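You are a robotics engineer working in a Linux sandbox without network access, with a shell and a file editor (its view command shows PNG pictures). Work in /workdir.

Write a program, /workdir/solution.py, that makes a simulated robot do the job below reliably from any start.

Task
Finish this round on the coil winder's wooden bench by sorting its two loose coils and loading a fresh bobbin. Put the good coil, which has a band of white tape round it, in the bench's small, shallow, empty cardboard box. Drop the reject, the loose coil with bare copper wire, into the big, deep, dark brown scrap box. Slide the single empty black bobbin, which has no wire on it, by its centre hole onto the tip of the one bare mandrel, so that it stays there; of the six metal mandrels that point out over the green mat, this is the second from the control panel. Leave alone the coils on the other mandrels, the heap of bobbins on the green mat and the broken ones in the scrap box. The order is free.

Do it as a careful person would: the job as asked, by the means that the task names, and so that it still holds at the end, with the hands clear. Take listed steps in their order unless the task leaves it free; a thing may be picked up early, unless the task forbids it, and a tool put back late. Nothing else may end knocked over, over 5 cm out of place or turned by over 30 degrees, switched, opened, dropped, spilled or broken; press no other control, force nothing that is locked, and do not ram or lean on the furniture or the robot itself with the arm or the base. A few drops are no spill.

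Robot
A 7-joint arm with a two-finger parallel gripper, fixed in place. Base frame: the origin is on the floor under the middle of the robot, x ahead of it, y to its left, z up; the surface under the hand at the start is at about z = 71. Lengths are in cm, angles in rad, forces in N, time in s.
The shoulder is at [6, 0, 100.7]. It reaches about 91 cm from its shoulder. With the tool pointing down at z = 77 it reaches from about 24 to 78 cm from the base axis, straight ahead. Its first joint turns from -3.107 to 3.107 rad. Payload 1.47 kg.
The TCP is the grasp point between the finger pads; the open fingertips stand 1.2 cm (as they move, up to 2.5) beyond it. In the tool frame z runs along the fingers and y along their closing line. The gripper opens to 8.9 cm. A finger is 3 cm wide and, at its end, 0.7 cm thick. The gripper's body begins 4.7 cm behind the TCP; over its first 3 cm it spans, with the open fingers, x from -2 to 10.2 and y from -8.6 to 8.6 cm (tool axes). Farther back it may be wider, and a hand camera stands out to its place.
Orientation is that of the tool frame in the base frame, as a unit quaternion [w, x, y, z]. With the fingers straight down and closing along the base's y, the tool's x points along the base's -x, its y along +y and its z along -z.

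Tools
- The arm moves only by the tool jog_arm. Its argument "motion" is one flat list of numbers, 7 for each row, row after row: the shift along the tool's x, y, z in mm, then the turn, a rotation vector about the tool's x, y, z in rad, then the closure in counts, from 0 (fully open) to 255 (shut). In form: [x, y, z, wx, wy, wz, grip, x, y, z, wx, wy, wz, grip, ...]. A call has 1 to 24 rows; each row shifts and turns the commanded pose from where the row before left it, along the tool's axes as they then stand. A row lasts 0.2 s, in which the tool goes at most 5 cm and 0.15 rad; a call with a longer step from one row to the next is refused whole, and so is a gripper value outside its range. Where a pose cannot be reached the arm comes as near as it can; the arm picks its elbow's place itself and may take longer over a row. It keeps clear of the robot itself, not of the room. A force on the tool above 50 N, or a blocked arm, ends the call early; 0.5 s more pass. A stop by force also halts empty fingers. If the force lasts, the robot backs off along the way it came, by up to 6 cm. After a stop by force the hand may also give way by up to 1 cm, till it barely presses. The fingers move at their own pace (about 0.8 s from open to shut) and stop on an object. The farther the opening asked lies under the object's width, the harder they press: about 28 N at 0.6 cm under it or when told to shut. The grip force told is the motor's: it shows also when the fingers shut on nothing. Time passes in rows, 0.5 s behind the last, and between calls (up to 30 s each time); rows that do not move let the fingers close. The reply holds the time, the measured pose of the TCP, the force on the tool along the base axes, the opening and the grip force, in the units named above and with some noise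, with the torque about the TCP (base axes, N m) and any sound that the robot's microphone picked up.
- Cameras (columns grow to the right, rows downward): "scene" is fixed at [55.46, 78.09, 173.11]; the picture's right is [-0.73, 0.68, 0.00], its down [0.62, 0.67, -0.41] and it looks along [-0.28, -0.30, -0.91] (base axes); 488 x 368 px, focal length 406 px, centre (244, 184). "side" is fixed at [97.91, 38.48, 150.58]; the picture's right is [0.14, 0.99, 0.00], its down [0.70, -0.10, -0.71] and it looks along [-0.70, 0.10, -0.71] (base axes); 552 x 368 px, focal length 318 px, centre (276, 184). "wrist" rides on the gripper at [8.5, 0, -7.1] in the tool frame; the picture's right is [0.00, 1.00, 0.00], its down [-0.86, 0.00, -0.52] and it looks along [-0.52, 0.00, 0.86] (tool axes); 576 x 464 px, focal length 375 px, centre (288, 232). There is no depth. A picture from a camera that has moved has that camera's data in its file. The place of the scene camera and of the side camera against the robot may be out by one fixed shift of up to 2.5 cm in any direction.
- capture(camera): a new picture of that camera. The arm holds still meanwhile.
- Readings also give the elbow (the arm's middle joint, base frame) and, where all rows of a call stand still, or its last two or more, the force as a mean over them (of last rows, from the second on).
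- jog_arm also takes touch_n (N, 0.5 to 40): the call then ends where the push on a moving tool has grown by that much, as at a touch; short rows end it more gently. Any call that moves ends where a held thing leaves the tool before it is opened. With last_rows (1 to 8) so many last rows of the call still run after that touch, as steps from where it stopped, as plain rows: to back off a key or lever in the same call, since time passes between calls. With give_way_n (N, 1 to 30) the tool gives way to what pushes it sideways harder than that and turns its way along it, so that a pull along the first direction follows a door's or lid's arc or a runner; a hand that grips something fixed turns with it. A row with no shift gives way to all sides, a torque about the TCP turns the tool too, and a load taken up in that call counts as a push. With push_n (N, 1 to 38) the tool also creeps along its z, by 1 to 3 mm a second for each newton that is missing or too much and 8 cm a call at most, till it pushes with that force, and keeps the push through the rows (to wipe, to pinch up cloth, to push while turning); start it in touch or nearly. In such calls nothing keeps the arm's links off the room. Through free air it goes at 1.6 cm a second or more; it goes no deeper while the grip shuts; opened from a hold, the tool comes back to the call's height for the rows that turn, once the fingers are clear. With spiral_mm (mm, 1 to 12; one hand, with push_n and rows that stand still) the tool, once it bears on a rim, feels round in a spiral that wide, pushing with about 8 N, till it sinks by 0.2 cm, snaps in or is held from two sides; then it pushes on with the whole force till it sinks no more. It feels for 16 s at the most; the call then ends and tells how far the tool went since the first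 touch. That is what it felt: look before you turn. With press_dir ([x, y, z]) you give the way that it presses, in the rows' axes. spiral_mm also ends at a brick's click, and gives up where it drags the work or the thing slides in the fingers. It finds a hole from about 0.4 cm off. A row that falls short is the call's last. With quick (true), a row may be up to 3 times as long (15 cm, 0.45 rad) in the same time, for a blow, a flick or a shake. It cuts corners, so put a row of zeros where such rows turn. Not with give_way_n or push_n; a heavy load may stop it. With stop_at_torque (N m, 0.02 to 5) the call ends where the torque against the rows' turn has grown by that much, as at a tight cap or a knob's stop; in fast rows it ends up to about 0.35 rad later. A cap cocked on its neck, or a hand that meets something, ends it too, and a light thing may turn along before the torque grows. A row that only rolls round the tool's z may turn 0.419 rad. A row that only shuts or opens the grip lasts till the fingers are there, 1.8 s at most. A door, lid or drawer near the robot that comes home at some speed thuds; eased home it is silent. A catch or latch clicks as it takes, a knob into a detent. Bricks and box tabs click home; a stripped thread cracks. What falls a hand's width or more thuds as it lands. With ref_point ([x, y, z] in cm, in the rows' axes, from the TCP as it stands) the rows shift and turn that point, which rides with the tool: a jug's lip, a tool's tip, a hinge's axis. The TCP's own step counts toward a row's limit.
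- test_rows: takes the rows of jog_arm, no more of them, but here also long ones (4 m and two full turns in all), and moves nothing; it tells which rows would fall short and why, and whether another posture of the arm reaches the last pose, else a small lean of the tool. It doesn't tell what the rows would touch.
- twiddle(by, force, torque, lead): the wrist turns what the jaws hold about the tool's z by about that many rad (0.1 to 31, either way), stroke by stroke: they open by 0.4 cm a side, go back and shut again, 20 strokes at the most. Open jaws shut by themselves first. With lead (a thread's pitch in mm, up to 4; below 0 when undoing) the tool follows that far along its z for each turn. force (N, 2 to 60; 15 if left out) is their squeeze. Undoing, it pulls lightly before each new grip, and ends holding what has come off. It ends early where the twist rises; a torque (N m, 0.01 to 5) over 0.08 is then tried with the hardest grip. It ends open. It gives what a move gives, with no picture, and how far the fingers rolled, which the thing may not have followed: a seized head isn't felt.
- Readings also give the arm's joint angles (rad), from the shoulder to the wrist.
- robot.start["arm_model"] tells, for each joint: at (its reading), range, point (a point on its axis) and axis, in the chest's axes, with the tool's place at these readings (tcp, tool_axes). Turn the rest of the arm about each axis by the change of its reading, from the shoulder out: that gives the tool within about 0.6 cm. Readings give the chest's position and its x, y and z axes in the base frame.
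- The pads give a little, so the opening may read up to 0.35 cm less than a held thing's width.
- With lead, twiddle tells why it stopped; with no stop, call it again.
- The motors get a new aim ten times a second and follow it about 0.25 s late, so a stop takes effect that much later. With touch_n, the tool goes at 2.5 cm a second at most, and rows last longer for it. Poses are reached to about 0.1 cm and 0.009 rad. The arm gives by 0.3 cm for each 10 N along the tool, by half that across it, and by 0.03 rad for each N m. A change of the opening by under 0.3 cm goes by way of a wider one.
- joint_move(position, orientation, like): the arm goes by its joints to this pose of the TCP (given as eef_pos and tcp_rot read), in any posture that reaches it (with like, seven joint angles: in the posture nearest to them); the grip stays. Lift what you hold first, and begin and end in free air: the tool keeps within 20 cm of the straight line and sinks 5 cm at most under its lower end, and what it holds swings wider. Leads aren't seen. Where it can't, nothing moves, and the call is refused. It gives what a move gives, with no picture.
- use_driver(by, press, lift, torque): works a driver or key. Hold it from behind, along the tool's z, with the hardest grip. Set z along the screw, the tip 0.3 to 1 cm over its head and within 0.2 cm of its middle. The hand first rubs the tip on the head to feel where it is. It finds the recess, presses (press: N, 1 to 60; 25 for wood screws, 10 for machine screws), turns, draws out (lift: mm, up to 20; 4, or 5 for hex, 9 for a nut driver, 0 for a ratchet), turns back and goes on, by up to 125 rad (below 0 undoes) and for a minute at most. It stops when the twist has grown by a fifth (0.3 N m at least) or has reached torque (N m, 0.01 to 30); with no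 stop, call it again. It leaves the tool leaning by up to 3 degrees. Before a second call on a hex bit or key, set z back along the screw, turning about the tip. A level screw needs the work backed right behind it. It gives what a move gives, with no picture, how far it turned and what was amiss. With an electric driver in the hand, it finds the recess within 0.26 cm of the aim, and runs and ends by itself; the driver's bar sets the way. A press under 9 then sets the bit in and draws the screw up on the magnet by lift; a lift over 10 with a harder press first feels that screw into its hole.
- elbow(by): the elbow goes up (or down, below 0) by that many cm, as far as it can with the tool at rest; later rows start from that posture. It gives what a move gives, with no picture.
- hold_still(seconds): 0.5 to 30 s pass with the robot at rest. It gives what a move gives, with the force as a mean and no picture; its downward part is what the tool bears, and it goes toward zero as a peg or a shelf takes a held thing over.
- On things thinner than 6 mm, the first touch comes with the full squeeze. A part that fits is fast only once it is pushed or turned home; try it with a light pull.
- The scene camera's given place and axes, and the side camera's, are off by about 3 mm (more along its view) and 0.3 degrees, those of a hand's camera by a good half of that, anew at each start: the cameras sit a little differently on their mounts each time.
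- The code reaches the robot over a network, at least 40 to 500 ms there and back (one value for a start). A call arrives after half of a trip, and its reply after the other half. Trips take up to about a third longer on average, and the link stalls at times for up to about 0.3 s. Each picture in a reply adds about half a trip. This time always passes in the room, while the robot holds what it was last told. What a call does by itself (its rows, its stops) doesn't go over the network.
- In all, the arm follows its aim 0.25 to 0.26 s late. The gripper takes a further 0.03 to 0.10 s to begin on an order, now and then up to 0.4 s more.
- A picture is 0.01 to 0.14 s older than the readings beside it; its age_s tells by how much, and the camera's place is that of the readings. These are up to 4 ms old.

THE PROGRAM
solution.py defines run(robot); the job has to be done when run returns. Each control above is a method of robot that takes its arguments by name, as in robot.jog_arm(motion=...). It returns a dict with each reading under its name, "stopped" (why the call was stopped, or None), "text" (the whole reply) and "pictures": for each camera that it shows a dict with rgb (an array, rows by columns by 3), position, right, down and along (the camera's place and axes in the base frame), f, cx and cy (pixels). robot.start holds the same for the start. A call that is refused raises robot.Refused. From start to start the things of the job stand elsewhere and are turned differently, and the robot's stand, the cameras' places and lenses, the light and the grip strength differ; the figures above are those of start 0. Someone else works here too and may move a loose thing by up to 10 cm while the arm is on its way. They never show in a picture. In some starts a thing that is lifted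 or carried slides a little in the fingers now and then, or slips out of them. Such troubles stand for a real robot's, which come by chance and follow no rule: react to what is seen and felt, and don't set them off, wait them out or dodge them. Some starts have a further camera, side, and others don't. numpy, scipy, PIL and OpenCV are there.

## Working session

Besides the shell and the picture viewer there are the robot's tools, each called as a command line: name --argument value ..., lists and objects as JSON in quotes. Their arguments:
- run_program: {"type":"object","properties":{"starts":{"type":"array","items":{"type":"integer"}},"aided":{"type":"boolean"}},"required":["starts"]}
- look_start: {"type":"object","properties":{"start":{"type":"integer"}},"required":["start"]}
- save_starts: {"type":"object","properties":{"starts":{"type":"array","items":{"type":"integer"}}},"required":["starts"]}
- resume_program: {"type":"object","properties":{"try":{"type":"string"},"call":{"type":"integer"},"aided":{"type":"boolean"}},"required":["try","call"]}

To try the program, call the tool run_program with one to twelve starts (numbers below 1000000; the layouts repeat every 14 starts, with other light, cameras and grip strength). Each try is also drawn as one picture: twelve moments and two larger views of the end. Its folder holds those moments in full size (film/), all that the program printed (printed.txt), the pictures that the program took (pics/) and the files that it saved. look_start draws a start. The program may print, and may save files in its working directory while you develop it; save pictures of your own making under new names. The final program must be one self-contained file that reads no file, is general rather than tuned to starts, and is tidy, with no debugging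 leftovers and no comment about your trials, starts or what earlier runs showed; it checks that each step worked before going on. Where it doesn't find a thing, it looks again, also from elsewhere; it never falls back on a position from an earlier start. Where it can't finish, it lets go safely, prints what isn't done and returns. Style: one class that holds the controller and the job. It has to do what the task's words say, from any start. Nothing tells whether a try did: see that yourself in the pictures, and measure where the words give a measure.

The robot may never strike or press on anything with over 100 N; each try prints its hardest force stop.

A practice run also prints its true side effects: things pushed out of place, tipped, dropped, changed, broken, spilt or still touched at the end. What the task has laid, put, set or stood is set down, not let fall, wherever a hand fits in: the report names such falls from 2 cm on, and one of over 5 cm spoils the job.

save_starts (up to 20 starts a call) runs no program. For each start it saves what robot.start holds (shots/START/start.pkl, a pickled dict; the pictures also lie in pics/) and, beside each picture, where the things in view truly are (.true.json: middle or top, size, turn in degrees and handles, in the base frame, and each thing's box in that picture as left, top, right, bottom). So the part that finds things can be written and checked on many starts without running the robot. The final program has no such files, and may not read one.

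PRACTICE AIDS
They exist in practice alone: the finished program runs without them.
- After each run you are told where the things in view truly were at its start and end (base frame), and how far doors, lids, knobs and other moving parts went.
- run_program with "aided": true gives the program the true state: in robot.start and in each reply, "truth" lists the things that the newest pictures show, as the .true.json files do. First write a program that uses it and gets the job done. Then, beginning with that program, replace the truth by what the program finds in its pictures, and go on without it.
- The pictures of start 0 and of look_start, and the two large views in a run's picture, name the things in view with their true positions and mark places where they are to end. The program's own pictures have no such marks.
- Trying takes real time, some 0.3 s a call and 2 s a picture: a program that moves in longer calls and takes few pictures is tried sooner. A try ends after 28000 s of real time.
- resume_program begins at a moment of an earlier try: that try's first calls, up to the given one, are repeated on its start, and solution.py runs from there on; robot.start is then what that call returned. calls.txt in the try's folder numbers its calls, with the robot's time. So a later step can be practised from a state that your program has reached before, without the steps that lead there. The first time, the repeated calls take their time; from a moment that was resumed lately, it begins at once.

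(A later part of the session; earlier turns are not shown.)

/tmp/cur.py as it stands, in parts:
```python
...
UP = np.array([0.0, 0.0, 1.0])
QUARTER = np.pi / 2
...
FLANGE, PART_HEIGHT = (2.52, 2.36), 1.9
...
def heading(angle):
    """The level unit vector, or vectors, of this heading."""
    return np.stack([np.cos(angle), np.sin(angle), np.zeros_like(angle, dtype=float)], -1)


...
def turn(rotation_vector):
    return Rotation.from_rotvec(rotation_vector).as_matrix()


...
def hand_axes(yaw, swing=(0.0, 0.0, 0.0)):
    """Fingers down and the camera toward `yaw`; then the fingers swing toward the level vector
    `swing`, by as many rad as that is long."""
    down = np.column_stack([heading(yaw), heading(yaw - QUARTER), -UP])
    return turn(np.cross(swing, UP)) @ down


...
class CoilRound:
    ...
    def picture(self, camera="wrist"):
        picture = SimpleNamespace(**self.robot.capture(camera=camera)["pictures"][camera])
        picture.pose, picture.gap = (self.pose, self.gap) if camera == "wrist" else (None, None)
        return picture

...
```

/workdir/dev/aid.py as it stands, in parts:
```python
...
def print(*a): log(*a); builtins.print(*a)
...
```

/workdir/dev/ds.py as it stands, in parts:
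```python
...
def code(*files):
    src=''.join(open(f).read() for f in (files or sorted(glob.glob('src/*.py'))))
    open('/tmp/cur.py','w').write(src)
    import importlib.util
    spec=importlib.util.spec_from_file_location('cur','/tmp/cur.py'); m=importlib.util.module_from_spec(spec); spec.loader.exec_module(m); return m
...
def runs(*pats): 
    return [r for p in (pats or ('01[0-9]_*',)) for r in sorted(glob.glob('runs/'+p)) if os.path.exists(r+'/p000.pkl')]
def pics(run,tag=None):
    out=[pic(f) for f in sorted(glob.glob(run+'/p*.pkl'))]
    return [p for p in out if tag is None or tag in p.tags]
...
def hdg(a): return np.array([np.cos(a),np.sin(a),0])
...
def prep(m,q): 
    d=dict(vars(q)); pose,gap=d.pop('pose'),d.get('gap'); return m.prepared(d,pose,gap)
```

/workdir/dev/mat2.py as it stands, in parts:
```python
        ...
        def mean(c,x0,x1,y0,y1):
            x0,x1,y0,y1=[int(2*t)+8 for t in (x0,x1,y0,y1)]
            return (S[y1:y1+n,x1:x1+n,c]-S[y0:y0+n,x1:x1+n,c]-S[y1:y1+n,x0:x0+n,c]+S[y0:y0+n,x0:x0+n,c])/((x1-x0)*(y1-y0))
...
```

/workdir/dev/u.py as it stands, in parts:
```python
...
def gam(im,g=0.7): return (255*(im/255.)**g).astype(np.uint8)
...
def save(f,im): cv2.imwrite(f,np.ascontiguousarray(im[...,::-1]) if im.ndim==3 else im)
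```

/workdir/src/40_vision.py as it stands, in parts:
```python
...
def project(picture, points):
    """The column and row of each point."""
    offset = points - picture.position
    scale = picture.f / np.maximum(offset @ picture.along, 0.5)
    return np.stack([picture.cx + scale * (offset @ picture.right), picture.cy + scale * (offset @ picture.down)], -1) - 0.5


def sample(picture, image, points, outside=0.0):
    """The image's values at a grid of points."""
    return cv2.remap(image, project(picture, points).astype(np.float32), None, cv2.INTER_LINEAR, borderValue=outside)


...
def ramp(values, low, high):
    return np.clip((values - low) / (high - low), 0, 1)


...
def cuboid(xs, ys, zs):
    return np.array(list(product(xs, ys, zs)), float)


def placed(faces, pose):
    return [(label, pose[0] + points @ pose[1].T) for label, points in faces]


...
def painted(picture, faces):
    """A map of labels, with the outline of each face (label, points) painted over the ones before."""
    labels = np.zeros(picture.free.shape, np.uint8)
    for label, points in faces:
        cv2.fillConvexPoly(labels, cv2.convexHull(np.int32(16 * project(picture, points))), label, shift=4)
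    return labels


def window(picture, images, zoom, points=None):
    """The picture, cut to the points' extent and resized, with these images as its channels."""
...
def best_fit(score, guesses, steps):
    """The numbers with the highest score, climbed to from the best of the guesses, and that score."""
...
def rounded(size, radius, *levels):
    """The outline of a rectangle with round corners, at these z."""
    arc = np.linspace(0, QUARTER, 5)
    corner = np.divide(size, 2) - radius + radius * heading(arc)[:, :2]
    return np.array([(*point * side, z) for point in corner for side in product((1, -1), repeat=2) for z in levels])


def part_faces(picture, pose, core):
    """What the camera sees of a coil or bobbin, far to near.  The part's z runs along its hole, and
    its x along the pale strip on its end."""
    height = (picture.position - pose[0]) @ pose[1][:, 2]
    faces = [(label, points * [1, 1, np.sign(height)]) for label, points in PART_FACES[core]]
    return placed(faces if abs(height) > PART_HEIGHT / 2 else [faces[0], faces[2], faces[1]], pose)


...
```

```bash
cd /workdir && cat > /tmp/new_tail.py <<'EOF'
PART_FACES = [(1, rounded(FLANGE, 0.8, -0.95, -0.87)), (2, rounded((1.4, 1.4), 0.4, -0.87, 0.87)),
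              (3, rounded(FLANGE, 0.8, 0.87, 0.95)), (4, cuboid((-1.2, 1.2), (-0.54, 0.54), [0.95])),
              (5, cuboid((-0.4, 0.4), (-0.4, 0.4), [0.95]))]


def part_faces(picture, pose):
    """What the camera sees of a coil or bobbin, far to near: flange, core, flange, pale strip, hole.
    The part's z runs along the hole and its x along the strip."""
    height = (picture.position - pose[0]) @ pose[1][:, 2]
    faces = [(label, points * [1, 1, np.sign(height)]) for label, points in PART_FACES]
    return placed(faces if abs(height) > PART_HEIGHT / 2 else [faces[0], faces[2], faces[1]], pose)


def explained(view, faces):
    """The share of the view's variance that is gone when each face has a colour of its own."""
    labels = painted(view, faces)[view.free > 0.5]
    counts = np.bincount(labels, minlength=1) + 1e-3
    if not hasattr(view, "values"):
        view.values = [channel[view.free > 0.5].astype(float) for channel in view.channels]
        view.values = [values - values.sum() / counts.sum() for values in view.values]
        view.variance = sum(values @ values for values in view.values) + 1e-3
    return sum(np.sum(np.bincount(labels, values, 1) ** 2 / counts) for values in view.values) / view.variance


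def part_tints(picture, wood):
    """Where the picture shows plastic or tape, which are colder than the wood, and where copper."""
    return ramp(wood - picture.warmth, 0.08, 0.28), ramp(picture.warmth - wood, 0.35, 0.7)


def spots(picture, image, grid, step):
    """The points of a level grid at which a part-sized patch of the image stands free, each with a score."""
    def disc(radius):
        return np.float32(np.hypot(*np.mgrid[-3.2:3.3:step, -3.2:3.3:step]) < radius)

    free = sample(picture, picture.free, grid)
    marked = sample(picture, image, grid) * free
    middle, ring = disc(1.05), disc(3.1) - disc(2.3)
    score = cv2.filter2D(marked, -1, middle / middle.sum())
    score -= 1.5 * cv2.filter2D(marked, -1, ring) / (cv2.filter2D(free, -1, ring) + 0.02 * ring.sum())
    score = cv2.GaussianBlur(score * (cv2.filter2D(free, -1, ring / ring.sum()) > 0.55), (0, 0), 0.4 / step)
    peaks = (score > 0.4) & (score == cv2.dilate(score, np.uint8(disc(2.2))))
    return list(zip(grid[peaks], score[peaks]))


def part_pose(numbers, floor, lying):
    """The pose of a part that stands on an end, or lies with its hole along the yaw."""
    x, y, yaw = numbers
    if lying:
        return np.array([x, y, floor + FLANGE[1] / 2]), np.column_stack([heading(yaw + QUARTER), UP, heading(yaw)])
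    return np.array([x, y, floor + PART_HEIGHT / 2]), turn(yaw * UP)


def fit_part(picture, wood, near, floor):
    """The coil or bobbin near this point, with the looks of its core."""
    cold, copper = part_tints(picture, wood)
    zoom = np.clip(30 * np.linalg.norm(near - picture.position) / picture.f, 1, 3)
    view = window(picture, [cold + copper, copper, 0.5 * picture.light], zoom, near + cuboid(*[(-1.7, 1.7)] * 3))
    fits = []
    for lying in (False, True):
        def score(numbers):
            return explained(view, part_faces(view, part_pose(numbers, floor, lying)))

        numbers = near
        for _ in range(2):
            guesses = [(*numbers[:2], yaw) for yaw in np.arange(12) * np.pi / 12]
            numbers, quality = best_fit(score, guesses, (0.3, 0.3, 0.2))
        fits.append((numbers, quality, lying))
    numbers, quality, lying = max(fits, key=lambda fit: fit[1])
    pose = part_pose(numbers, floor, lying)
    labels = painted(view, part_faces(view, pose))
    marked, copper, light = view.channels
    core = cv2.erode(np.uint8(labels == 2), np.ones((3, 3))) > 0
    if not core.any(): core = labels == 3
    return SimpleNamespace(centre=pose[0], yaw=numbers[2], lying=lying, floor=floor, quality=quality, failed=[], fits=fits, labels=labels, view=view,
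                           cover=marked[labels > 0].mean(), n=core.sum() / 900, copper=copper[core].mean(),
                           light=2 * (np.percentile(light[core], 60) - np.median(light[labels == 0])))


# ---------------------------------------------------------------- the mandrel and the bobbin at it

def strokes(*chains):
    """The chains of points and their mirror images in y, cut into pairs of points 2 mm apart or less."""
    pieces = []
    for chain in chains:
        for start, end in zip(chain, chain[1:]):
            points = np.linspace(start, end, int(np.linalg.norm(np.subtract(end, start)) / 0.2) + 2)
            pieces += zip(points, points[1:])
    return np.vstack([pieces, np.multiply(pieces, (1, -1, 1))])


def slopes(picture, points):
    """A window round the points, whose channels are the colour's slopes along the rows and columns."""
    view = window(picture, [np.float32(picture.rgb)], 3, points)
    colour = cv2.GaussianBlur(view.channels[0], (0, 0), 2.4)
    view.channels = [cv2.Sobel(colour, -1, *way) / (colour.mean() + 10) for way in ((1, 0), (0, 1))]
    return view


def sharpness(view, pieces):
    """How strongly the colour changes across each of the pieces, in each list of them."""
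    ends = project(view, pieces).astype(np.float32)
    along = ends[..., 1, :] - ends[..., 0, :]
    along /= np.linalg.norm(along, axis=-1, keepdims=True) + 1e-6
    by_column, by_row = (cv2.remap(channel, ends.mean(-2), None, cv2.INTER_LINEAR) for channel in view.channels)
    return np.sqrt(np.linalg.norm(by_column * along[..., 1:] - by_row * along[..., :1], axis=-1))


def fit_edges(views, edges_at, ranges):
    """The numbers, searched on a grid of these ranges and then refined, at which the edges that they
    give are sharpest; and how many times sharper these are than the grid's on average."""
    def scores(trials):
        pieces = np.array([edges_at(numbers) for numbers in trials])
        return np.mean([sharpness(view, pieces).mean(1) for view in views], axis=0)

    grid = np.array(list(product(*ranges)))
    coarse = scores(grid)
    steps = [np.diff(values).mean() for values in ranges]
    numbers, best = max((best_fit(lambda trial: scores([trial])[0], [grid[index]], steps)
                         for index in np.argsort(-coarse)[:4]), key=lambda fit: fit[1])
    return numbers, best / (coarse.mean() + 1e-6)


# From the mandrel's tip, x up and z into it: the clamp plate, the block under it, the tip's chamfer, its face.
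MANDREL_EDGES = strokes([(1.29, 0, 1.82), (1.29, 1.4, 1.82), (2.45, 1.4, 1.82), (2.45, 1.4, 4)],
                        [(1.05, 1.26, 1.88), (-1.15, 1.26, 1.88), (-1.15, 0.7, 1.88)],
                        *[[(0.41, 0, 0.4), (0.41, 0.41, 0.4), (0.265, 0.265, 0), (0.265, 0, 0)]] * 2,
                        [(0.265, 0.265, 0), (-0.265, 0.265, 0), (-0.265, 0, 0)])


def fit_mandrel(pictures, near, level):
    """The middle of the mandrel's tip, and the fit's contrast."""
    views = [slopes(picture, near + cuboid((-3, 4.5), (-3.5, 3.5), (-2, 6)) @ level.T) for picture in pictures]
    edges = near + MANDREL_EDGES @ level.T
    shift, contrast = fit_edges(views, lambda shift: edges + shift, [np.linspace(-0.9, 0.9, 13)] * 3)
    return near + shift, contrast


def bobbin_edges(upright):
    """The edges of a bobbin seen from above its near end, x up and z into it; the strip upright or across."""
    (x, y), (strip_x, strip_y) = np.divide(FLANGE if upright else FLANGE[::-1], 2), (1.2, 0.54)[::1 if upright else -1]
    corner = [x - 0.8, y - 0.8, 0] + 0.8 * heading(np.linspace(0, QUARTER, 7))
    rim = np.vstack([(x, 0, 0), corner, (0, y, 0)])
    face = -PART_HEIGHT / 2
    strip = [(-1.1, 0.54, face), (1.1, 0.54, face)]
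    strips = [strip] if upright else [[(side * 0.54, 0, face), (side * 0.54, 1.1, face)] for side in (1, -1)]
    hole = [(0.4, 0, face), (0.4, 0.4, face), (-0.4, 0.4, face), (-0.4, 0, face)]
    return strokes(rim * [-1, 1, 1] + [0, 0, face], rim[-3:] + [0, 0, face], rim[:-2] - [0, 0, face], *strips, hole, hole,
                   [(0.6, 0, 0.87), (0.6, 0.6, 0.87), (0.6, 0.6, 0)])


def fit_bobbin(picture, near, level, reach):
    """A bobbin that faces the camera: its centre, its pitch about the y axis, and the fit's contrast."""
    view = slopes(picture, near + cuboid((-3, 3), (-2.2, 2.2), (-2.5, 2.5)) @ level.T)
    sight = (near - picture.position) / np.linalg.norm(near - picture.position)
    ways = np.array([np.cross(level[:, 1], sight), level[:, 1], sight])
    ranges = [np.arange(-reach, reach + 0.01, 0.08), np.linspace(-0.3, 0.3, 7), (-0.5, 0, 0.5), (-0.15, 0, 0.15)]
    fits = []
    for edges in map(bobbin_edges, (True, False)):
        fits.append(fit_edges([view], lambda n: near + n[:3] @ ways + edges @ (level @ turn([0, n[3], 0])).T, ranges))
    numbers, contrast = max(fits, key=lambda fit: fit[1])
    return near + numbers[:3] @ ways, numbers[3], contrast, fits[0][1] > fits[1][1]
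EOF
python3 - <<'EOF'
s=open('src/40_vision.py').read()
open('src/40_vision.py','w').write(s[:s.index("def part_faces")]+open('/tmp/new_tail.py').read())
EOF
cat > dev/t_man.py <<'EOF'
import sys; sys.path.insert(0,'dev')
from ds import *
m=code()
def over(p,E,c,w=50,z=3.4):
    u,v=m.project(p,c).round().astype(int); u=max(u,w); v=max(v,60)
    im=cv2.resize(gam(p.rgb[v-60:v+60,u-w:u+w],.6),None,fx=z,fy=z,interpolation=cv2.INTER_CUBIC)
    for a in (m.project(p,E).mean(1)-[u-w,v-60]+.5)*z-.5: cv2.circle(im,tuple(np.int32(a*16)),16,(255,0,0),-1,cv2.LINE_AA,4)
    return im
L=[]
for r in runs(*sys.argv[1:]):
    A=[prep(m,q) for q in pics(r) if q.tags[0] in('measure_mandrel','held_bobbin','depth_on')]
    if not A: continue
    q=A[0]; tip=q.corner+12.77*hdg(q.yaw)+8.8*hdg(q.yaw+np.pi/2)+13.7*m.UP; ah=q.yaw+np.pi/2; level=m.hand_axes(ah,np.pi/2*hdg(ah))
    t=time.time(); T,k=m.fit_mandrel(A[:3],tip+[.3,-.2,0],level); print(r,(T-tip)@level,'k%.2f'%k,'%.1fs'%(time.time()-t))
    L.append(over(A[1],T+m.MANDREL_EDGES@level.T,T+1.5*m.UP))
    for p in A[3:]:
        seated='bobbin_seated' in p.tags; t=time.time()
        near=T+1.0*level[:,2] if seated else p.pose[0]+1.68*p.pose[1][:,2]
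        c,pitch,k,up=m.fit_bobbin(p,near,level if seated else p.pose[1],0.8)
        tr=np.array(p.T['empty bobbin']['centre'])
        print('   ',p.tags[0],'tool',(c-p.pose[0])@p.pose[1],'rel tip',(c-T)@level,'true rel',(tr-tip)@level,'err',(c-T-tr+tip)@level,'pitch %.3f k%.2f'%(pitch,k),up,p.T['empty bobbin']['tilt'],'%.1fs'%(time.time()-t))
        if p is A[3] or p is A[-1] or p is A[4]: L.append(over(p,c+m.bobbin_edges(up)@((level if seated else p.pose[1])@m.turn([0,pitch,0])).T,c))
save('/tmp/a.png',grid(L[:19],5))
EOF
python3 dev/t_man.py
```

```text
runs/010_start0 [ 0.1  -0.08  0.21] k3.03 1.0s
    held_bobbin tool [-0.08 -0.04  1.95] rel tip [-0.3  -0.03 -5.23] true rel [-0.1  -0.1  -5.27] err [-0.2   0.07  0.04] pitch -0.017 k3.16 True 90 0.9s
    depth_on tool [-0.06 -0.06  1.92] rel tip [-0.18  0.03 -0.18] true rel [-0.    0.   -0.27] err [-0.18  0.03  0.09] pitch -0.022 k3.10 True 90 1.0s
runs/011_start2 [-0.16 -0.06  0.02] k2.86 0.9s
    held_bobbin tool [-0.39 -0.08  1.78] rel tip [-0.33  0.11 -5.4 ] true rel [-0.1   0.1  -5.47] err [-0.23  0.01  0.07] pitch -0.015 k3.07 False 90 0.9s
    depth_on tool [-0.38 -0.11  1.76] rel tip [-0.26 -0.02 -0.21] true rel [-0.   -0.   -0.27] err [-0.26 -0.02  0.06] pitch -0.012 k2.92 False 91 1.0s
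    depth_on tool [-0.18  0.33  8.42] rel tip [0.   0.   0.87] true rel [0.   0.   1.03] err [ 0.    0.   -0.16] pitch -0.021 k2.41 False 90 0.9s
runs/011_start3 [-0.15  0.11  0.07] k2.64 0.8s
    held_bobbin tool [-0.82  0.09  2.35] rel tip [-0.93 -0.14 -4.64] true rel [-0.6  -0.1  -4.87] err [-0.33 -0.04  0.23] pitch -0.056 k2.89 False 87 0.9s
    depth_on tool [-1.27  0.1   2.22] rel tip [-0.76 -0.12 -0.67] true rel [-0.4  -0.1  -0.87] err [-0.36 -0.02  0.2 ] pitch 0.023 k2.54 False 92 1.0s
    held_bobbin tool [-1.27  0.09  2.2 ] rel tip [-1.12 -0.25 -4.66] true rel [-0.7  -0.2  -4.87] err [-0.42 -0.05  0.21] pitch 0.023 k2.63 False 92 1.0s
    depth_on tool [-1.32  0.08  2.22] rel tip [-0.45  0.02  0.04] true rel [-0.    0.   -0.17] err [-0.45  0.02  0.21] pitch 0.030 k2.51 False 92 1.0s
    depth_on tool [-0.19  0.19  8.94] rel tip [-0.   -0.02  0.93] true rel [ 0.   -0.    1.03] err [-0.   -0.02 -0.1 ] pitch -0.021 k2.18 False 90 0.9s
runs/012_start7 [ 0.01 -0.06 -0.2 ] k2.78 0.8s
    held_bobbin tool [-0.69 -0.08  1.46] rel tip [-0.79 -0.15 -5.42] true rel [-0.6  -0.1  -5.47] err [-0.19 -0.05  0.05] pitch -0.063 k2.99 True 87 1.0s
    depth_on tool [-0.71 -0.06  1.44] rel tip [-0.17  0.01 -0.18] true rel [-0.    0.   -0.27] err [-0.17  0.01  0.09] pitch -0.061 k2.85 True 87 0.9s
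    depth_on tool [0.1  0.11 8.8 ] rel tip [-0.    0.01  0.9 ] true rel [ 0.   -0.    1.03] err [-0.    0.01 -0.13] pitch -0.036 k2.26 True 91 0.9s
runs/014_start102 [ 0.02  0.22 -0.08] k2.72 0.9s
    held_bobbin tool [-0.21  0.19  1.69] rel tip [-0.05  0.   -5.15] true rel [ 0.2   0.   -5.27] err [-0.25  0.    0.12] pitch -0.006 k2.83 True 90 0.9s
    depth_on tool [-0.19  0.25  1.72] rel tip [-0.21  0.01 -0.05] true rel [-0.    0.   -0.17] err [-0.21  0.01  0.12] pitch -0.010 k2.79 True 90 1.1s
    depth_on tool [0.09 0.28 8.96] rel tip [-0.01  0.    0.96] true rel [ 0.   -0.    1.03] err [-0.01  0.   -0.07] pitch -0.024 k2.17 True 91 1.1s
runs/014_start113 [-0.27 -0.05  0.54] k2.90 0.9s
    held_bobbin tool [-0.54 -0.1   2.31] rel tip [-0.24 -0.09 -5.24] true rel [-0.   -0.1  -5.27] err [-0.24  0.01  0.03] pitch -0.017 k3.10 False 90 0.9s
    depth_on tool [-0.53 -0.11  2.28] rel tip [-0.24 -0.05 -0.15] true rel [-0.    0.   -0.17] err [-0.24 -0.05  0.02] pitch -0.018 k3.02 False 90 0.9s
    depth_on tool [-0.3  -0.07  9.58] rel tip [ 0.   -0.01  0.87] true rel [ 0.   -0.    1.03] err [ 0.   -0.01 -0.16] pitch -0.026 k2.25 False 90 1.0s
runs/016_start206 [-0.11  0.05  0.38] k2.96 0.8s
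    held_bobbin tool [-0.35  0.05  2.11] rel tip [-0.39  0.04 -5.26] true rel [-0.2  -0.   -5.29] err [-0.19  0.04  0.03] pitch -0.022 k3.18 True 90 0.9s
    depth_on tool [-0.35  0.03  2.08] rel tip [-0.2   0.05 -0.03] true rel [-0.    0.   -0.06] err [-0.2   0.05  0.03] pitch -0.025 k3.01 True 90 0.9s
    depth_on tool [0.02 0.07 9.48] rel tip [-0.06  0.01  1.  ] true rel [ 0.   -0.    1.07] err [-0.06  0.01 -0.07] pitch -0.009 k2.30 True 91 0.9s
runs/016_start218 [0.18 0.23 0.36] k3.05 0.8s
    held_bobbin tool [0.07 0.24 1.99] rel tip [-0.13 -0.13 -5.43] true rel [-0.   -0.1  -5.37] err [-0.13 -0.03 -0.06] pitch -0.017 k3.37 True 90 1.2s
    depth_on tool [0.06 0.25 1.97] rel tip [-0.15  0.03 -0.25] true rel [-0.   -0.   -0.17] err [-0.15  0.03 -0.08] pitch -0.024 k3.34 True 90 1.0s
    depth_on tool [0.21 0.3  9.18] rel tip [0.04 0.01 0.74] true rel [0.   0.   1.03] err [ 0.04  0.01 -0.29] pitch -0.034 k2.25 True 91 1.1s
```

View /tmp/a.png

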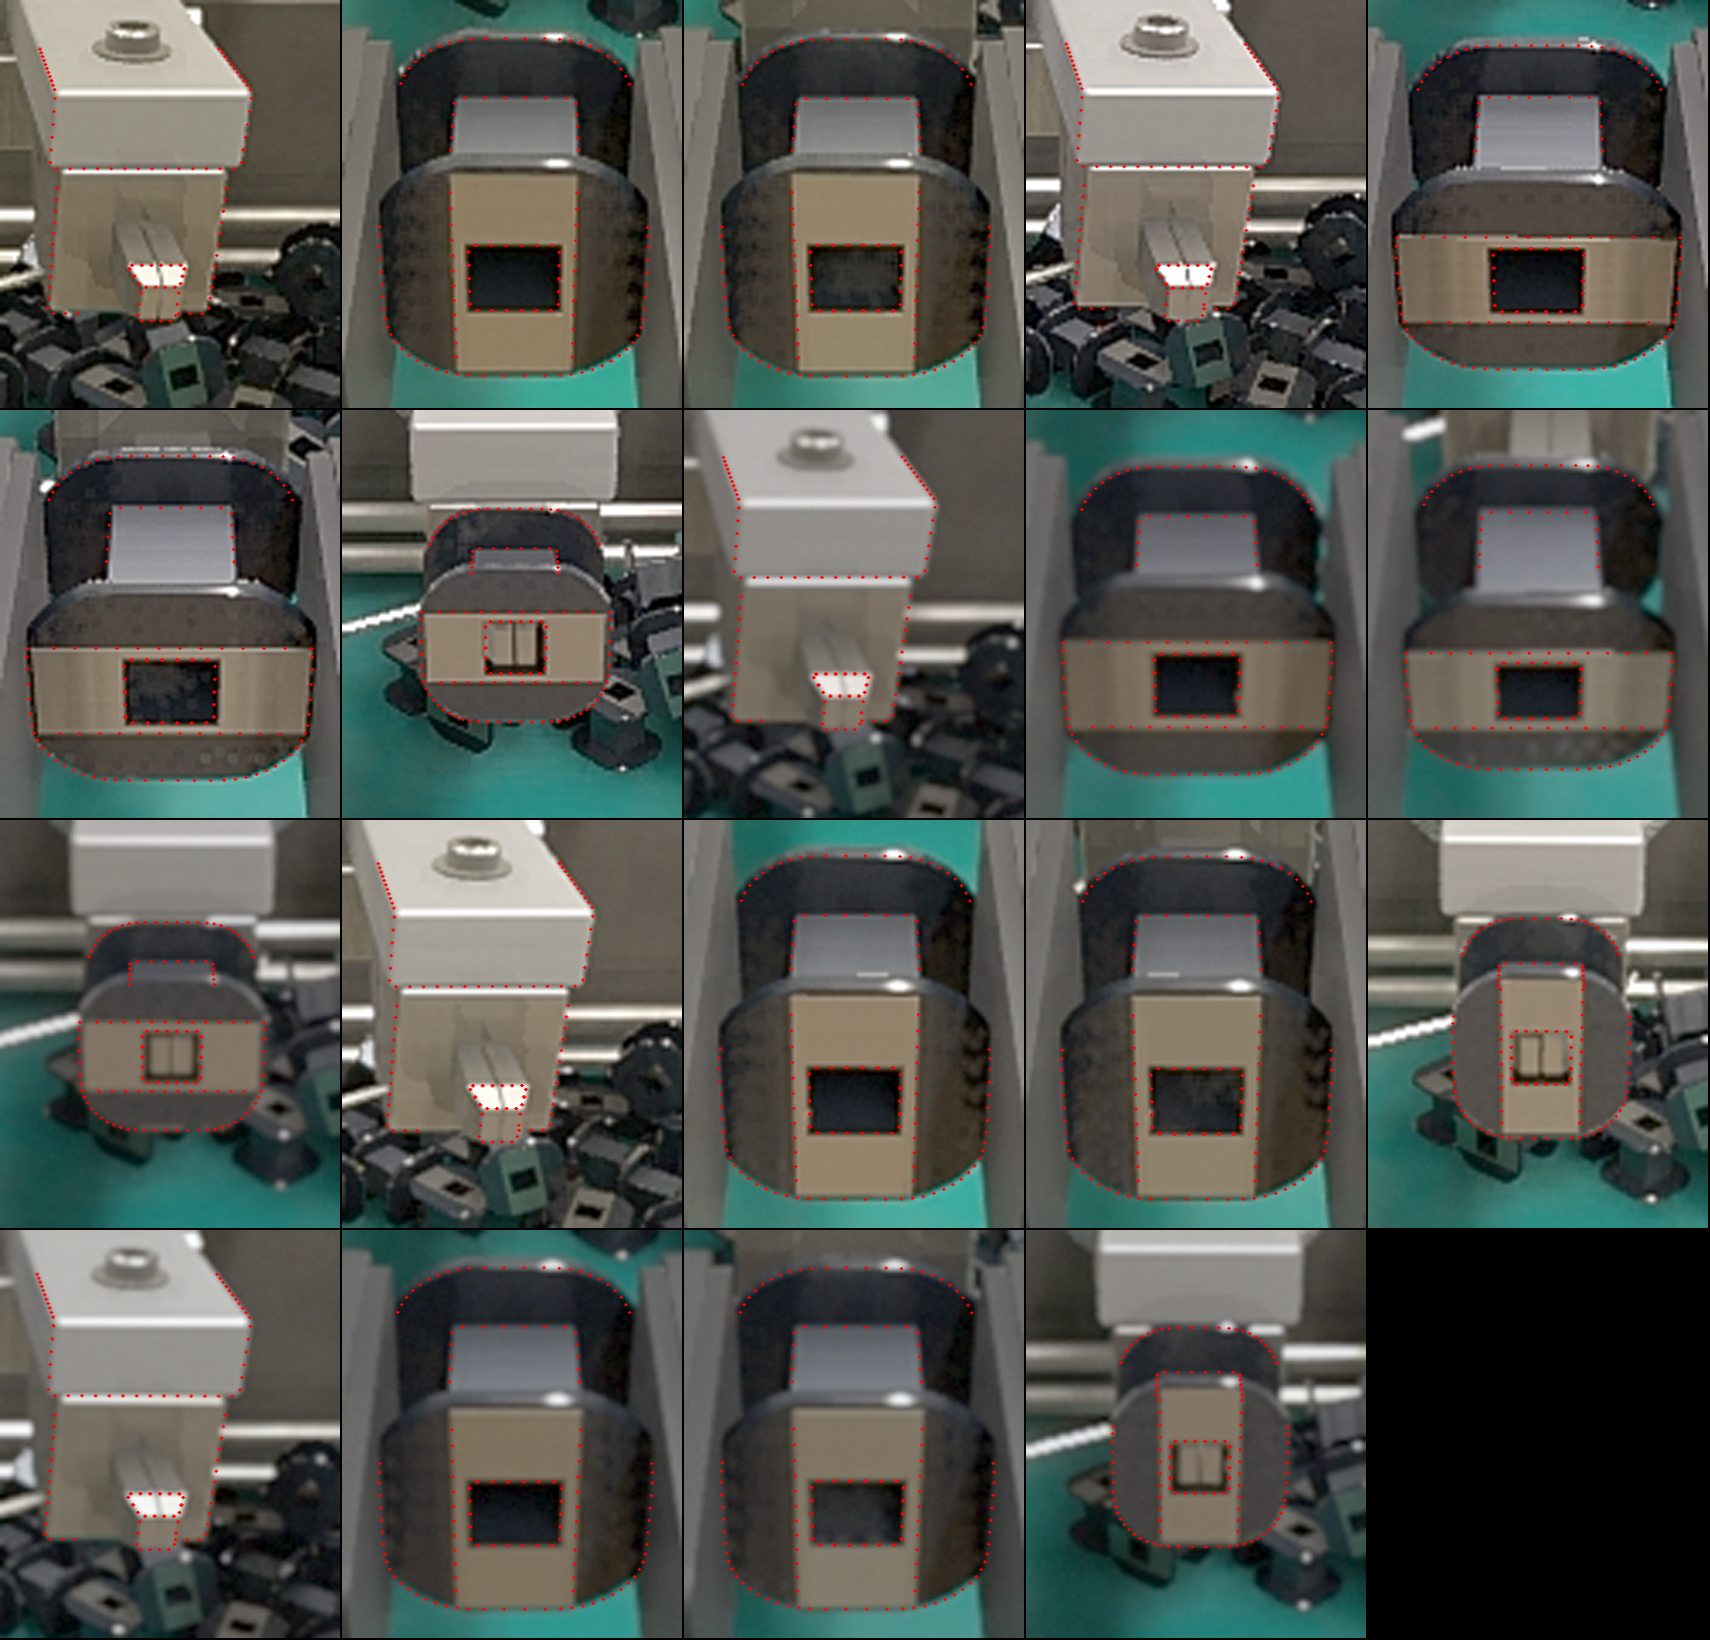

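```bash
cd /workdir && cat > dev/t_cal.py <<'EOF'
import sys; sys.path.insert(0,'dev')
from ds import *
m=code()
def peak(view,mk,vals):
    s=np.array([m.sharpness(view,mk(v)[None]).mean() for v in vals]); return vals[s.argmax()]
for r in runs(*sys.argv[1:]):
    A=[prep(m,q) for q in pics(r) if q.tags[0] in('measure_mandrel','held_bobbin','depth_on')]
    if not A: continue
    q=A[0]; tip=q.corner+12.77*hdg(q.yaw)+8.8*hdg(q.yaw+np.pi/2)+13.7*m.UP; ah=q.yaw+np.pi/2; level=m.hand_axes(ah,np.pi/2*hdg(ah))
    T,k=m.fit_mandrel(A[:3],tip,level)
    # mandrel: each view alone
    o=[]
    for p in A[:4]:
        view=m.slopes(p,T+m.cuboid((-3,4.5),(-3.5,3.5),(-2,6))@level.T)
        W=lambda ch:T+m.strokes(*ch)@level.T
        d=np.arange(-.12,.121,.005)
        o.append([peak(view,lambda v:W([[(1.4,1.4+v,1.82),(2.3,1.4+v,1.82)]]),d),peak(view,lambda v:W([[(.4+v,0,.4),(.4+v,.35,.4)]]),d),peak(view,lambda v:W([[(.265+v,0,0),(.265+v,.2,0)]]),d),peak(view,lambda v:W([[(-1.15+v,.7,1.88),(-1.15+v,1.2,1.88)]]),d),peak(view,lambda v:W([[(1.29+v,0,1.82),(1.29+v,1.2,1.82)]]),d)])
    print(r,'mandrel',*np.array(o).T)
    for p in A[3:]:
        if 'bobbin_seated' in p.tags or p.tags[0]!='depth_on': continue
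        c,pitch,k,up=m.fit_bobbin(p,p.pose[0]+1.68*p.pose[1][:,2],p.pose[1],0.8)
        tr=np.array(p.T['empty bobbin']['centre'])
        if abs((tr-tip)@level[:,0])>.15: continue
        ray=c-p.position; c=p.position+ray*((T-p.position)@level[:,0])/(ray@level[:,0])
        view=m.slopes(p,c+m.cuboid((-3,3),(-2.2,2.2),(-2.5,2.5))@level.T); ax=p.pose[1]@m.turn([0,pitch,0])
        W=lambda ch:c+m.strokes(*ch)@ax.T; f=-.95
        P=lambda fn,v0:peak(view,lambda v:W(fn(v)),v0+np.arange(-.1,.101,.005))
        X,Y=(1.26,1.18) if up else (1.18,1.26)
        print('    up' if up else '    ac','z err %.2f'%((c-T-tr+tip)@level[:,2]),'side %.3f'%P(lambda v:[[(-.35,v,f),(.35,v,f)]],Y),'bottom %.3f'%P(lambda v:[[(-v,0,f),(-v,.4,f)]],X),
          'strip %.3f'%P(lambda v:[[(-1,v,f),(1,v,f)]] if up else [[(s*v,.5,f),(s*v,1,f)] for s in(1,-1)],.54),'holey %.3f'%P(lambda v:[[(-.3,v,f),(.3,v,f)]],.4),'holex %.3f %.3f'%tuple(P(lambda v:[[(s*v,0,f),(s*v,.3,f)]],.4) for s in (1,-1)),
          'corey %.3f'%P(lambda v:[[(.6,v,.1),(.6,v,.8)]],.6),'corez %.3f'%P(lambda v:[[(.6,0,v),(.6,.5,v)]],.87),'far %.3f'%P(lambda v:[[(X,0,v),(X,.4,v)]],.95))
EOF
python3 dev/t_cal.py
```

```text
runs/010_start0 mandrel [ 0.04 -0.    0.01  0.02] [-0.    0.02  0.03 -0.  ] [0.   0.02 0.03 0.  ] [-0.02  0.04  0.02  0.  ] [-0.04 -0.1  -0.1  -0.11]
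    up z err -0.10 side 1.130 bottom 1.230 strip 0.530 holey 0.415 holex 0.415 0.385 corey 0.580 corez 0.850 far 0.895
runs/011_start2 mandrel [0.05 0.01 0.01 0.02] [ 0.02  0.02 -0.03  0.  ] [ 0.    0.05 -0.02 -0.01] [-0.08  0.04 -0.04  0.02] [-0.03 -0.08  0.03 -0.12]
    ac z err -0.19 side 1.210 bottom 1.105 strip 0.550 holey 0.410 holex 0.420 0.390 corey 0.575 corez 0.855 far 0.850
runs/011_start3 mandrel [0.04 0.01 0.01 0.04] [0.03 0.02 0.   0.03] [ 0.02 -0.01  0.   -0.01] [ 0.05 -0.   -0.01  0.03] [-0.12 -0.12 -0.12 -0.12]
    ac z err -0.21 side 1.180 bottom 1.080 strip 0.505 holey 0.395 holex 0.420 0.335 corey 0.585 corez 0.865 far 0.850
runs/012_start7 mandrel [0.04 0.   0.01 0.03] [0.04 0.03 0.04 0.02] [ 0.03 -0.01  0.03  0.02] [0.03 0.   0.03 0.03] [-0.12 -0.12 -0.11 -0.1 ]
    up z err -0.07 side 1.150 bottom 1.160 strip 0.530 holey 0.410 holex 0.425 0.380 corey 0.580 corez 0.855 far 0.880
runs/014_start102 mandrel [0.04 0.   0.01 0.03] [0.01 0.02 0.02 0.03] [0.01 0.   0.03 0.01] [ 0.01 -0.    0.01  0.02] [-0.02 -0.12 -0.12 -0.11]
    up z err -0.09 side 1.135 bottom 1.245 strip 0.535 holey 0.405 holex 0.415 0.370 corey 0.585 corez 0.850 far 0.870
runs/014_start113 mandrel [0.04 0.01 0.01 0.03] [ 0.06  0.02 -0.    0.02] [ 0.04  0.02 -0.02  0.  ] [ 0.04  0.01 -0.01  0.01] [-0.03 -0.12 -0.07 -0.12]
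    ac z err -0.23 side 1.180 bottom 1.110 strip 0.540 holey 0.405 holex 0.430 0.380 corey 0.575 corez 0.860 far 0.860
runs/016_start206 mandrel [ 0.03 -0.01  0.01  0.02] [ 0.01  0.05  0.01 -0.02] [0.01 0.02 0.01 0.  ] [-0.04  0.02  0.03  0.01] [-0.12 -0.1   0.06 -0.11]
    up z err -0.17 side 1.135 bottom 1.220 strip 0.525 holey 0.415 holex 0.425 0.390 corey 0.575 corez 0.850 far 0.880
runs/016_start218 mandrel [0.05 0.01 0.02 0.04] [0.01 0.01 0.02 0.02] [0.02 0.01 0.02 0.01] [0.03 0.   0.04 0.02] [-0.12 -0.1  -0.1  -0.09]
    up z err -0.23 side 1.145 bottom 1.230 strip 0.530 holey 0.410 holex 0.410 0.385 corey 0.585 corez 0.855 far 0.895
```

```bash
cd /workdir && python3 - <<'EOF'
s=open('src/40_vision.py').read()
a=s.index("MANDREL_EDGES ="); b=s.index("def fit_mandrel")
s=s[:a]+'''MANDREL_EDGES = strokes([(1.35, 1.41, 1.82), (2.45, 1.41, 1.82), (2.45, 1.41, 4)],
                        [(1.05, 1.26, 1.88), (-1.14, 1.26, 1.88), (-1.14, 0.7, 1.88)],
                        *[[(0.42, 0, 0.4), (0.42, 0.41, 0.4), (0.275, 0.265, 0), (0.275, 0, 0)]] * 2,
                        [(0.275, 0.265, 0), (-0.265, 0.265, 0), (-0.265, 0, 0)])


'''+s[b:]
a=s.index("def bobbin_edges"); b=s.index("def fit_bobbin")
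s=s[:a]+'''def bobbin_edges(upright):
    """The edges of a bobbin seen from above its near end, x up and z into it; its strip upright or across."""
    x, y = (1.23, 1.14) if upright else (1.12, 1.2)
    rim = np.vstack([(x, 0, 0), [x - 0.8, y - 0.8, 0] + 0.8 * heading(np.linspace(0, QUARTER, 7)), (0, y, 0)])
    strip = [[(-1.1, 0.53), (1.1, 0.53)]] if upright else [[(x, 0), (x, 1.1)] for x in (-0.53, 0.53)]
    hole = [(0.42, 0), (0.42, 0.41), (-0.385, 0.41), (-0.385, 0)]
    near_end = [[(*point[:2], -0.95) for point in chain] for chain in (rim * [-1, 1, 1], rim[-3:], *strip, hole, hole)]
    return strokes(*near_end, rim[:-2] + [0, 0, 0.9], [(0.58, 0, 0.87), (0.58, 0.58, 0.87), (0.58, 0.58, 0)])


'''+s[b:]
open('src/40_vision.py','w').write(s)
EOF
sed -i 's/+8.8\*hdg/+8.95*hdg/' dev/t_man.py; python3 dev/t_man.py | cut -c1-60,110-
```

```text
runs/010_start0 [ 0.09 -0.08  0.06] k3.04 1.0s
    held_bobbin tool [ 0.14 -0.04  1.73] rel tip [-0.08 -0.0 0.07 -0.03] pitch -0.003 k3.23 True 90 1.3s
    depth_on tool [ 0.17 -0.06  1.7 ] rel tip [ 0.05  0.03 - 0.01] pitch -0.005 k3.21 True 90 1.5s
runs/011_start2 [-0.18 -0.06 -0.14] k2.95 1.1s
    held_bobbin tool [-0.1  -0.09  1.52] rel tip [-0.03  0.1-0.   -0.05] pitch -0.017 k3.11 False 90 1.1s
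    depth_on tool [-0.11 -0.09  1.51] rel tip [ 0.03 -0.01 -01 -0.03] pitch -0.012 k3.01 False 91 1.2s
    depth_on tool [0.08 0.3  8.  ] rel tip [ 0.27 -0.03  0.442] pitch 0.002 k2.41 False 90 1.0s
runs/011_start3 [-0.15  0.11 -0.1 ] k2.68 0.8s
    held_bobbin tool [-0.44  0.09  1.99] rel tip [-0.55 -0.1-0.04  0.04] pitch -0.053 k2.86 False 87 1.0s
    depth_on tool [-0.9   0.1   1.89] rel tip [-0.38 -0.12 -02  0.04] pitch 0.022 k2.57 False 92 1.0s
    held_bobbin tool [-0.88  0.09  1.87] rel tip [-0.73 -0.2-0.05  0.04] pitch 0.021 k2.63 False 92 0.9s
    depth_on tool [-0.93  0.08  1.89] rel tip [-0.06  0.02 -02  0.04] pitch 0.036 k2.52 False 92 0.9s
    depth_on tool [0.14 0.19 8.37] rel tip [ 0.33 -0.02  0.3-0.51] pitch -0.007 k2.14 False 90 1.1s
runs/012_start7 [ 0.   -0.05 -0.34] k2.79 0.9s
    held_bobbin tool [-0.45 -0.08  1.25] rel tip [-0.55 -0.1-0.05 -0.01] pitch -0.051 k3.00 True 87 1.0s
    depth_on tool [-0.47 -0.06  1.24] rel tip [ 0.07  0.   - 0.02] pitch -0.055 k2.88 True 87 1.1s
    depth_on tool [0.3  0.11 8.43] rel tip [0.21 0.   0.52] 36] pitch -0.022 k2.21 True 91 1.0s
runs/014_start102 [ 0.01  0.22 -0.24] k2.74 0.8s
    held_bobbin tool [0.03 0.19 1.47] rel tip [ 0.19  0.   -    0.06] pitch 0.003 k2.83 True 90 0.9s
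    depth_on tool [0.03 0.25 1.52] rel tip [ 0.01  0.   -0.207] pitch 0.003 k2.78 True 90 0.9s
    depth_on tool [0.27 0.28 8.63] rel tip [0.19 0.01 0.64] 24] pitch -0.005 k2.13 True 91 0.9s
runs/014_start113 [-0.28 -0.05  0.39] k2.88 0.7s
    held_bobbin tool [-0.26 -0.08  2.04] rel tip [ 0.05 -0.0 0.03 -0.08] pitch -0.019 k3.07 False 90 0.9s
    depth_on tool [-0.25 -0.09  2.01] rel tip [ 0.05 -0.03 -03 -0.1 ] pitch -0.016 k3.06 False 90 1.0s
    depth_on tool [ 0.01 -0.06  9.03] rel tip [ 0.32 -0.       -0.56] pitch -0.015 k2.22 False 90 1.1s
runs/016_start206 [-0.11  0.05  0.23] k2.95 1.0s
    held_bobbin tool [-0.12  0.05  1.9 ] rel tip [-0.17  0.0 0.04 -0.04] pitch -0.008 k3.25 True 90 1.0s
    depth_on tool [-0.12  0.03  1.87] rel tip [ 0.03  0.05 -05 -0.04] pitch -0.014 k3.13 True 90 1.4s
    depth_on tool [0.23 0.07 9.09] rel tip [0.15 0.01 0.6 ] 32] pitch 0.002 k2.26 True 91 1.2s
runs/016_start218 [0.18 0.23 0.21] k3.05 0.9s
    held_bobbin tool [0.29 0.23 1.77] rel tip [ 0.09 -0.13 -03 -0.13] pitch -0.003 k3.40 True 90 1.0s
    depth_on tool [0.28 0.24 1.76] rel tip [ 0.07  0.02 -0.4-0.14] pitch -0.007 k3.42 True 90 1.0s
    depth_on tool [0.42 0.3  8.81] rel tip [0.24 0.01 0.36]  pitch -0.016 k2.24 True 91 1.1s
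```

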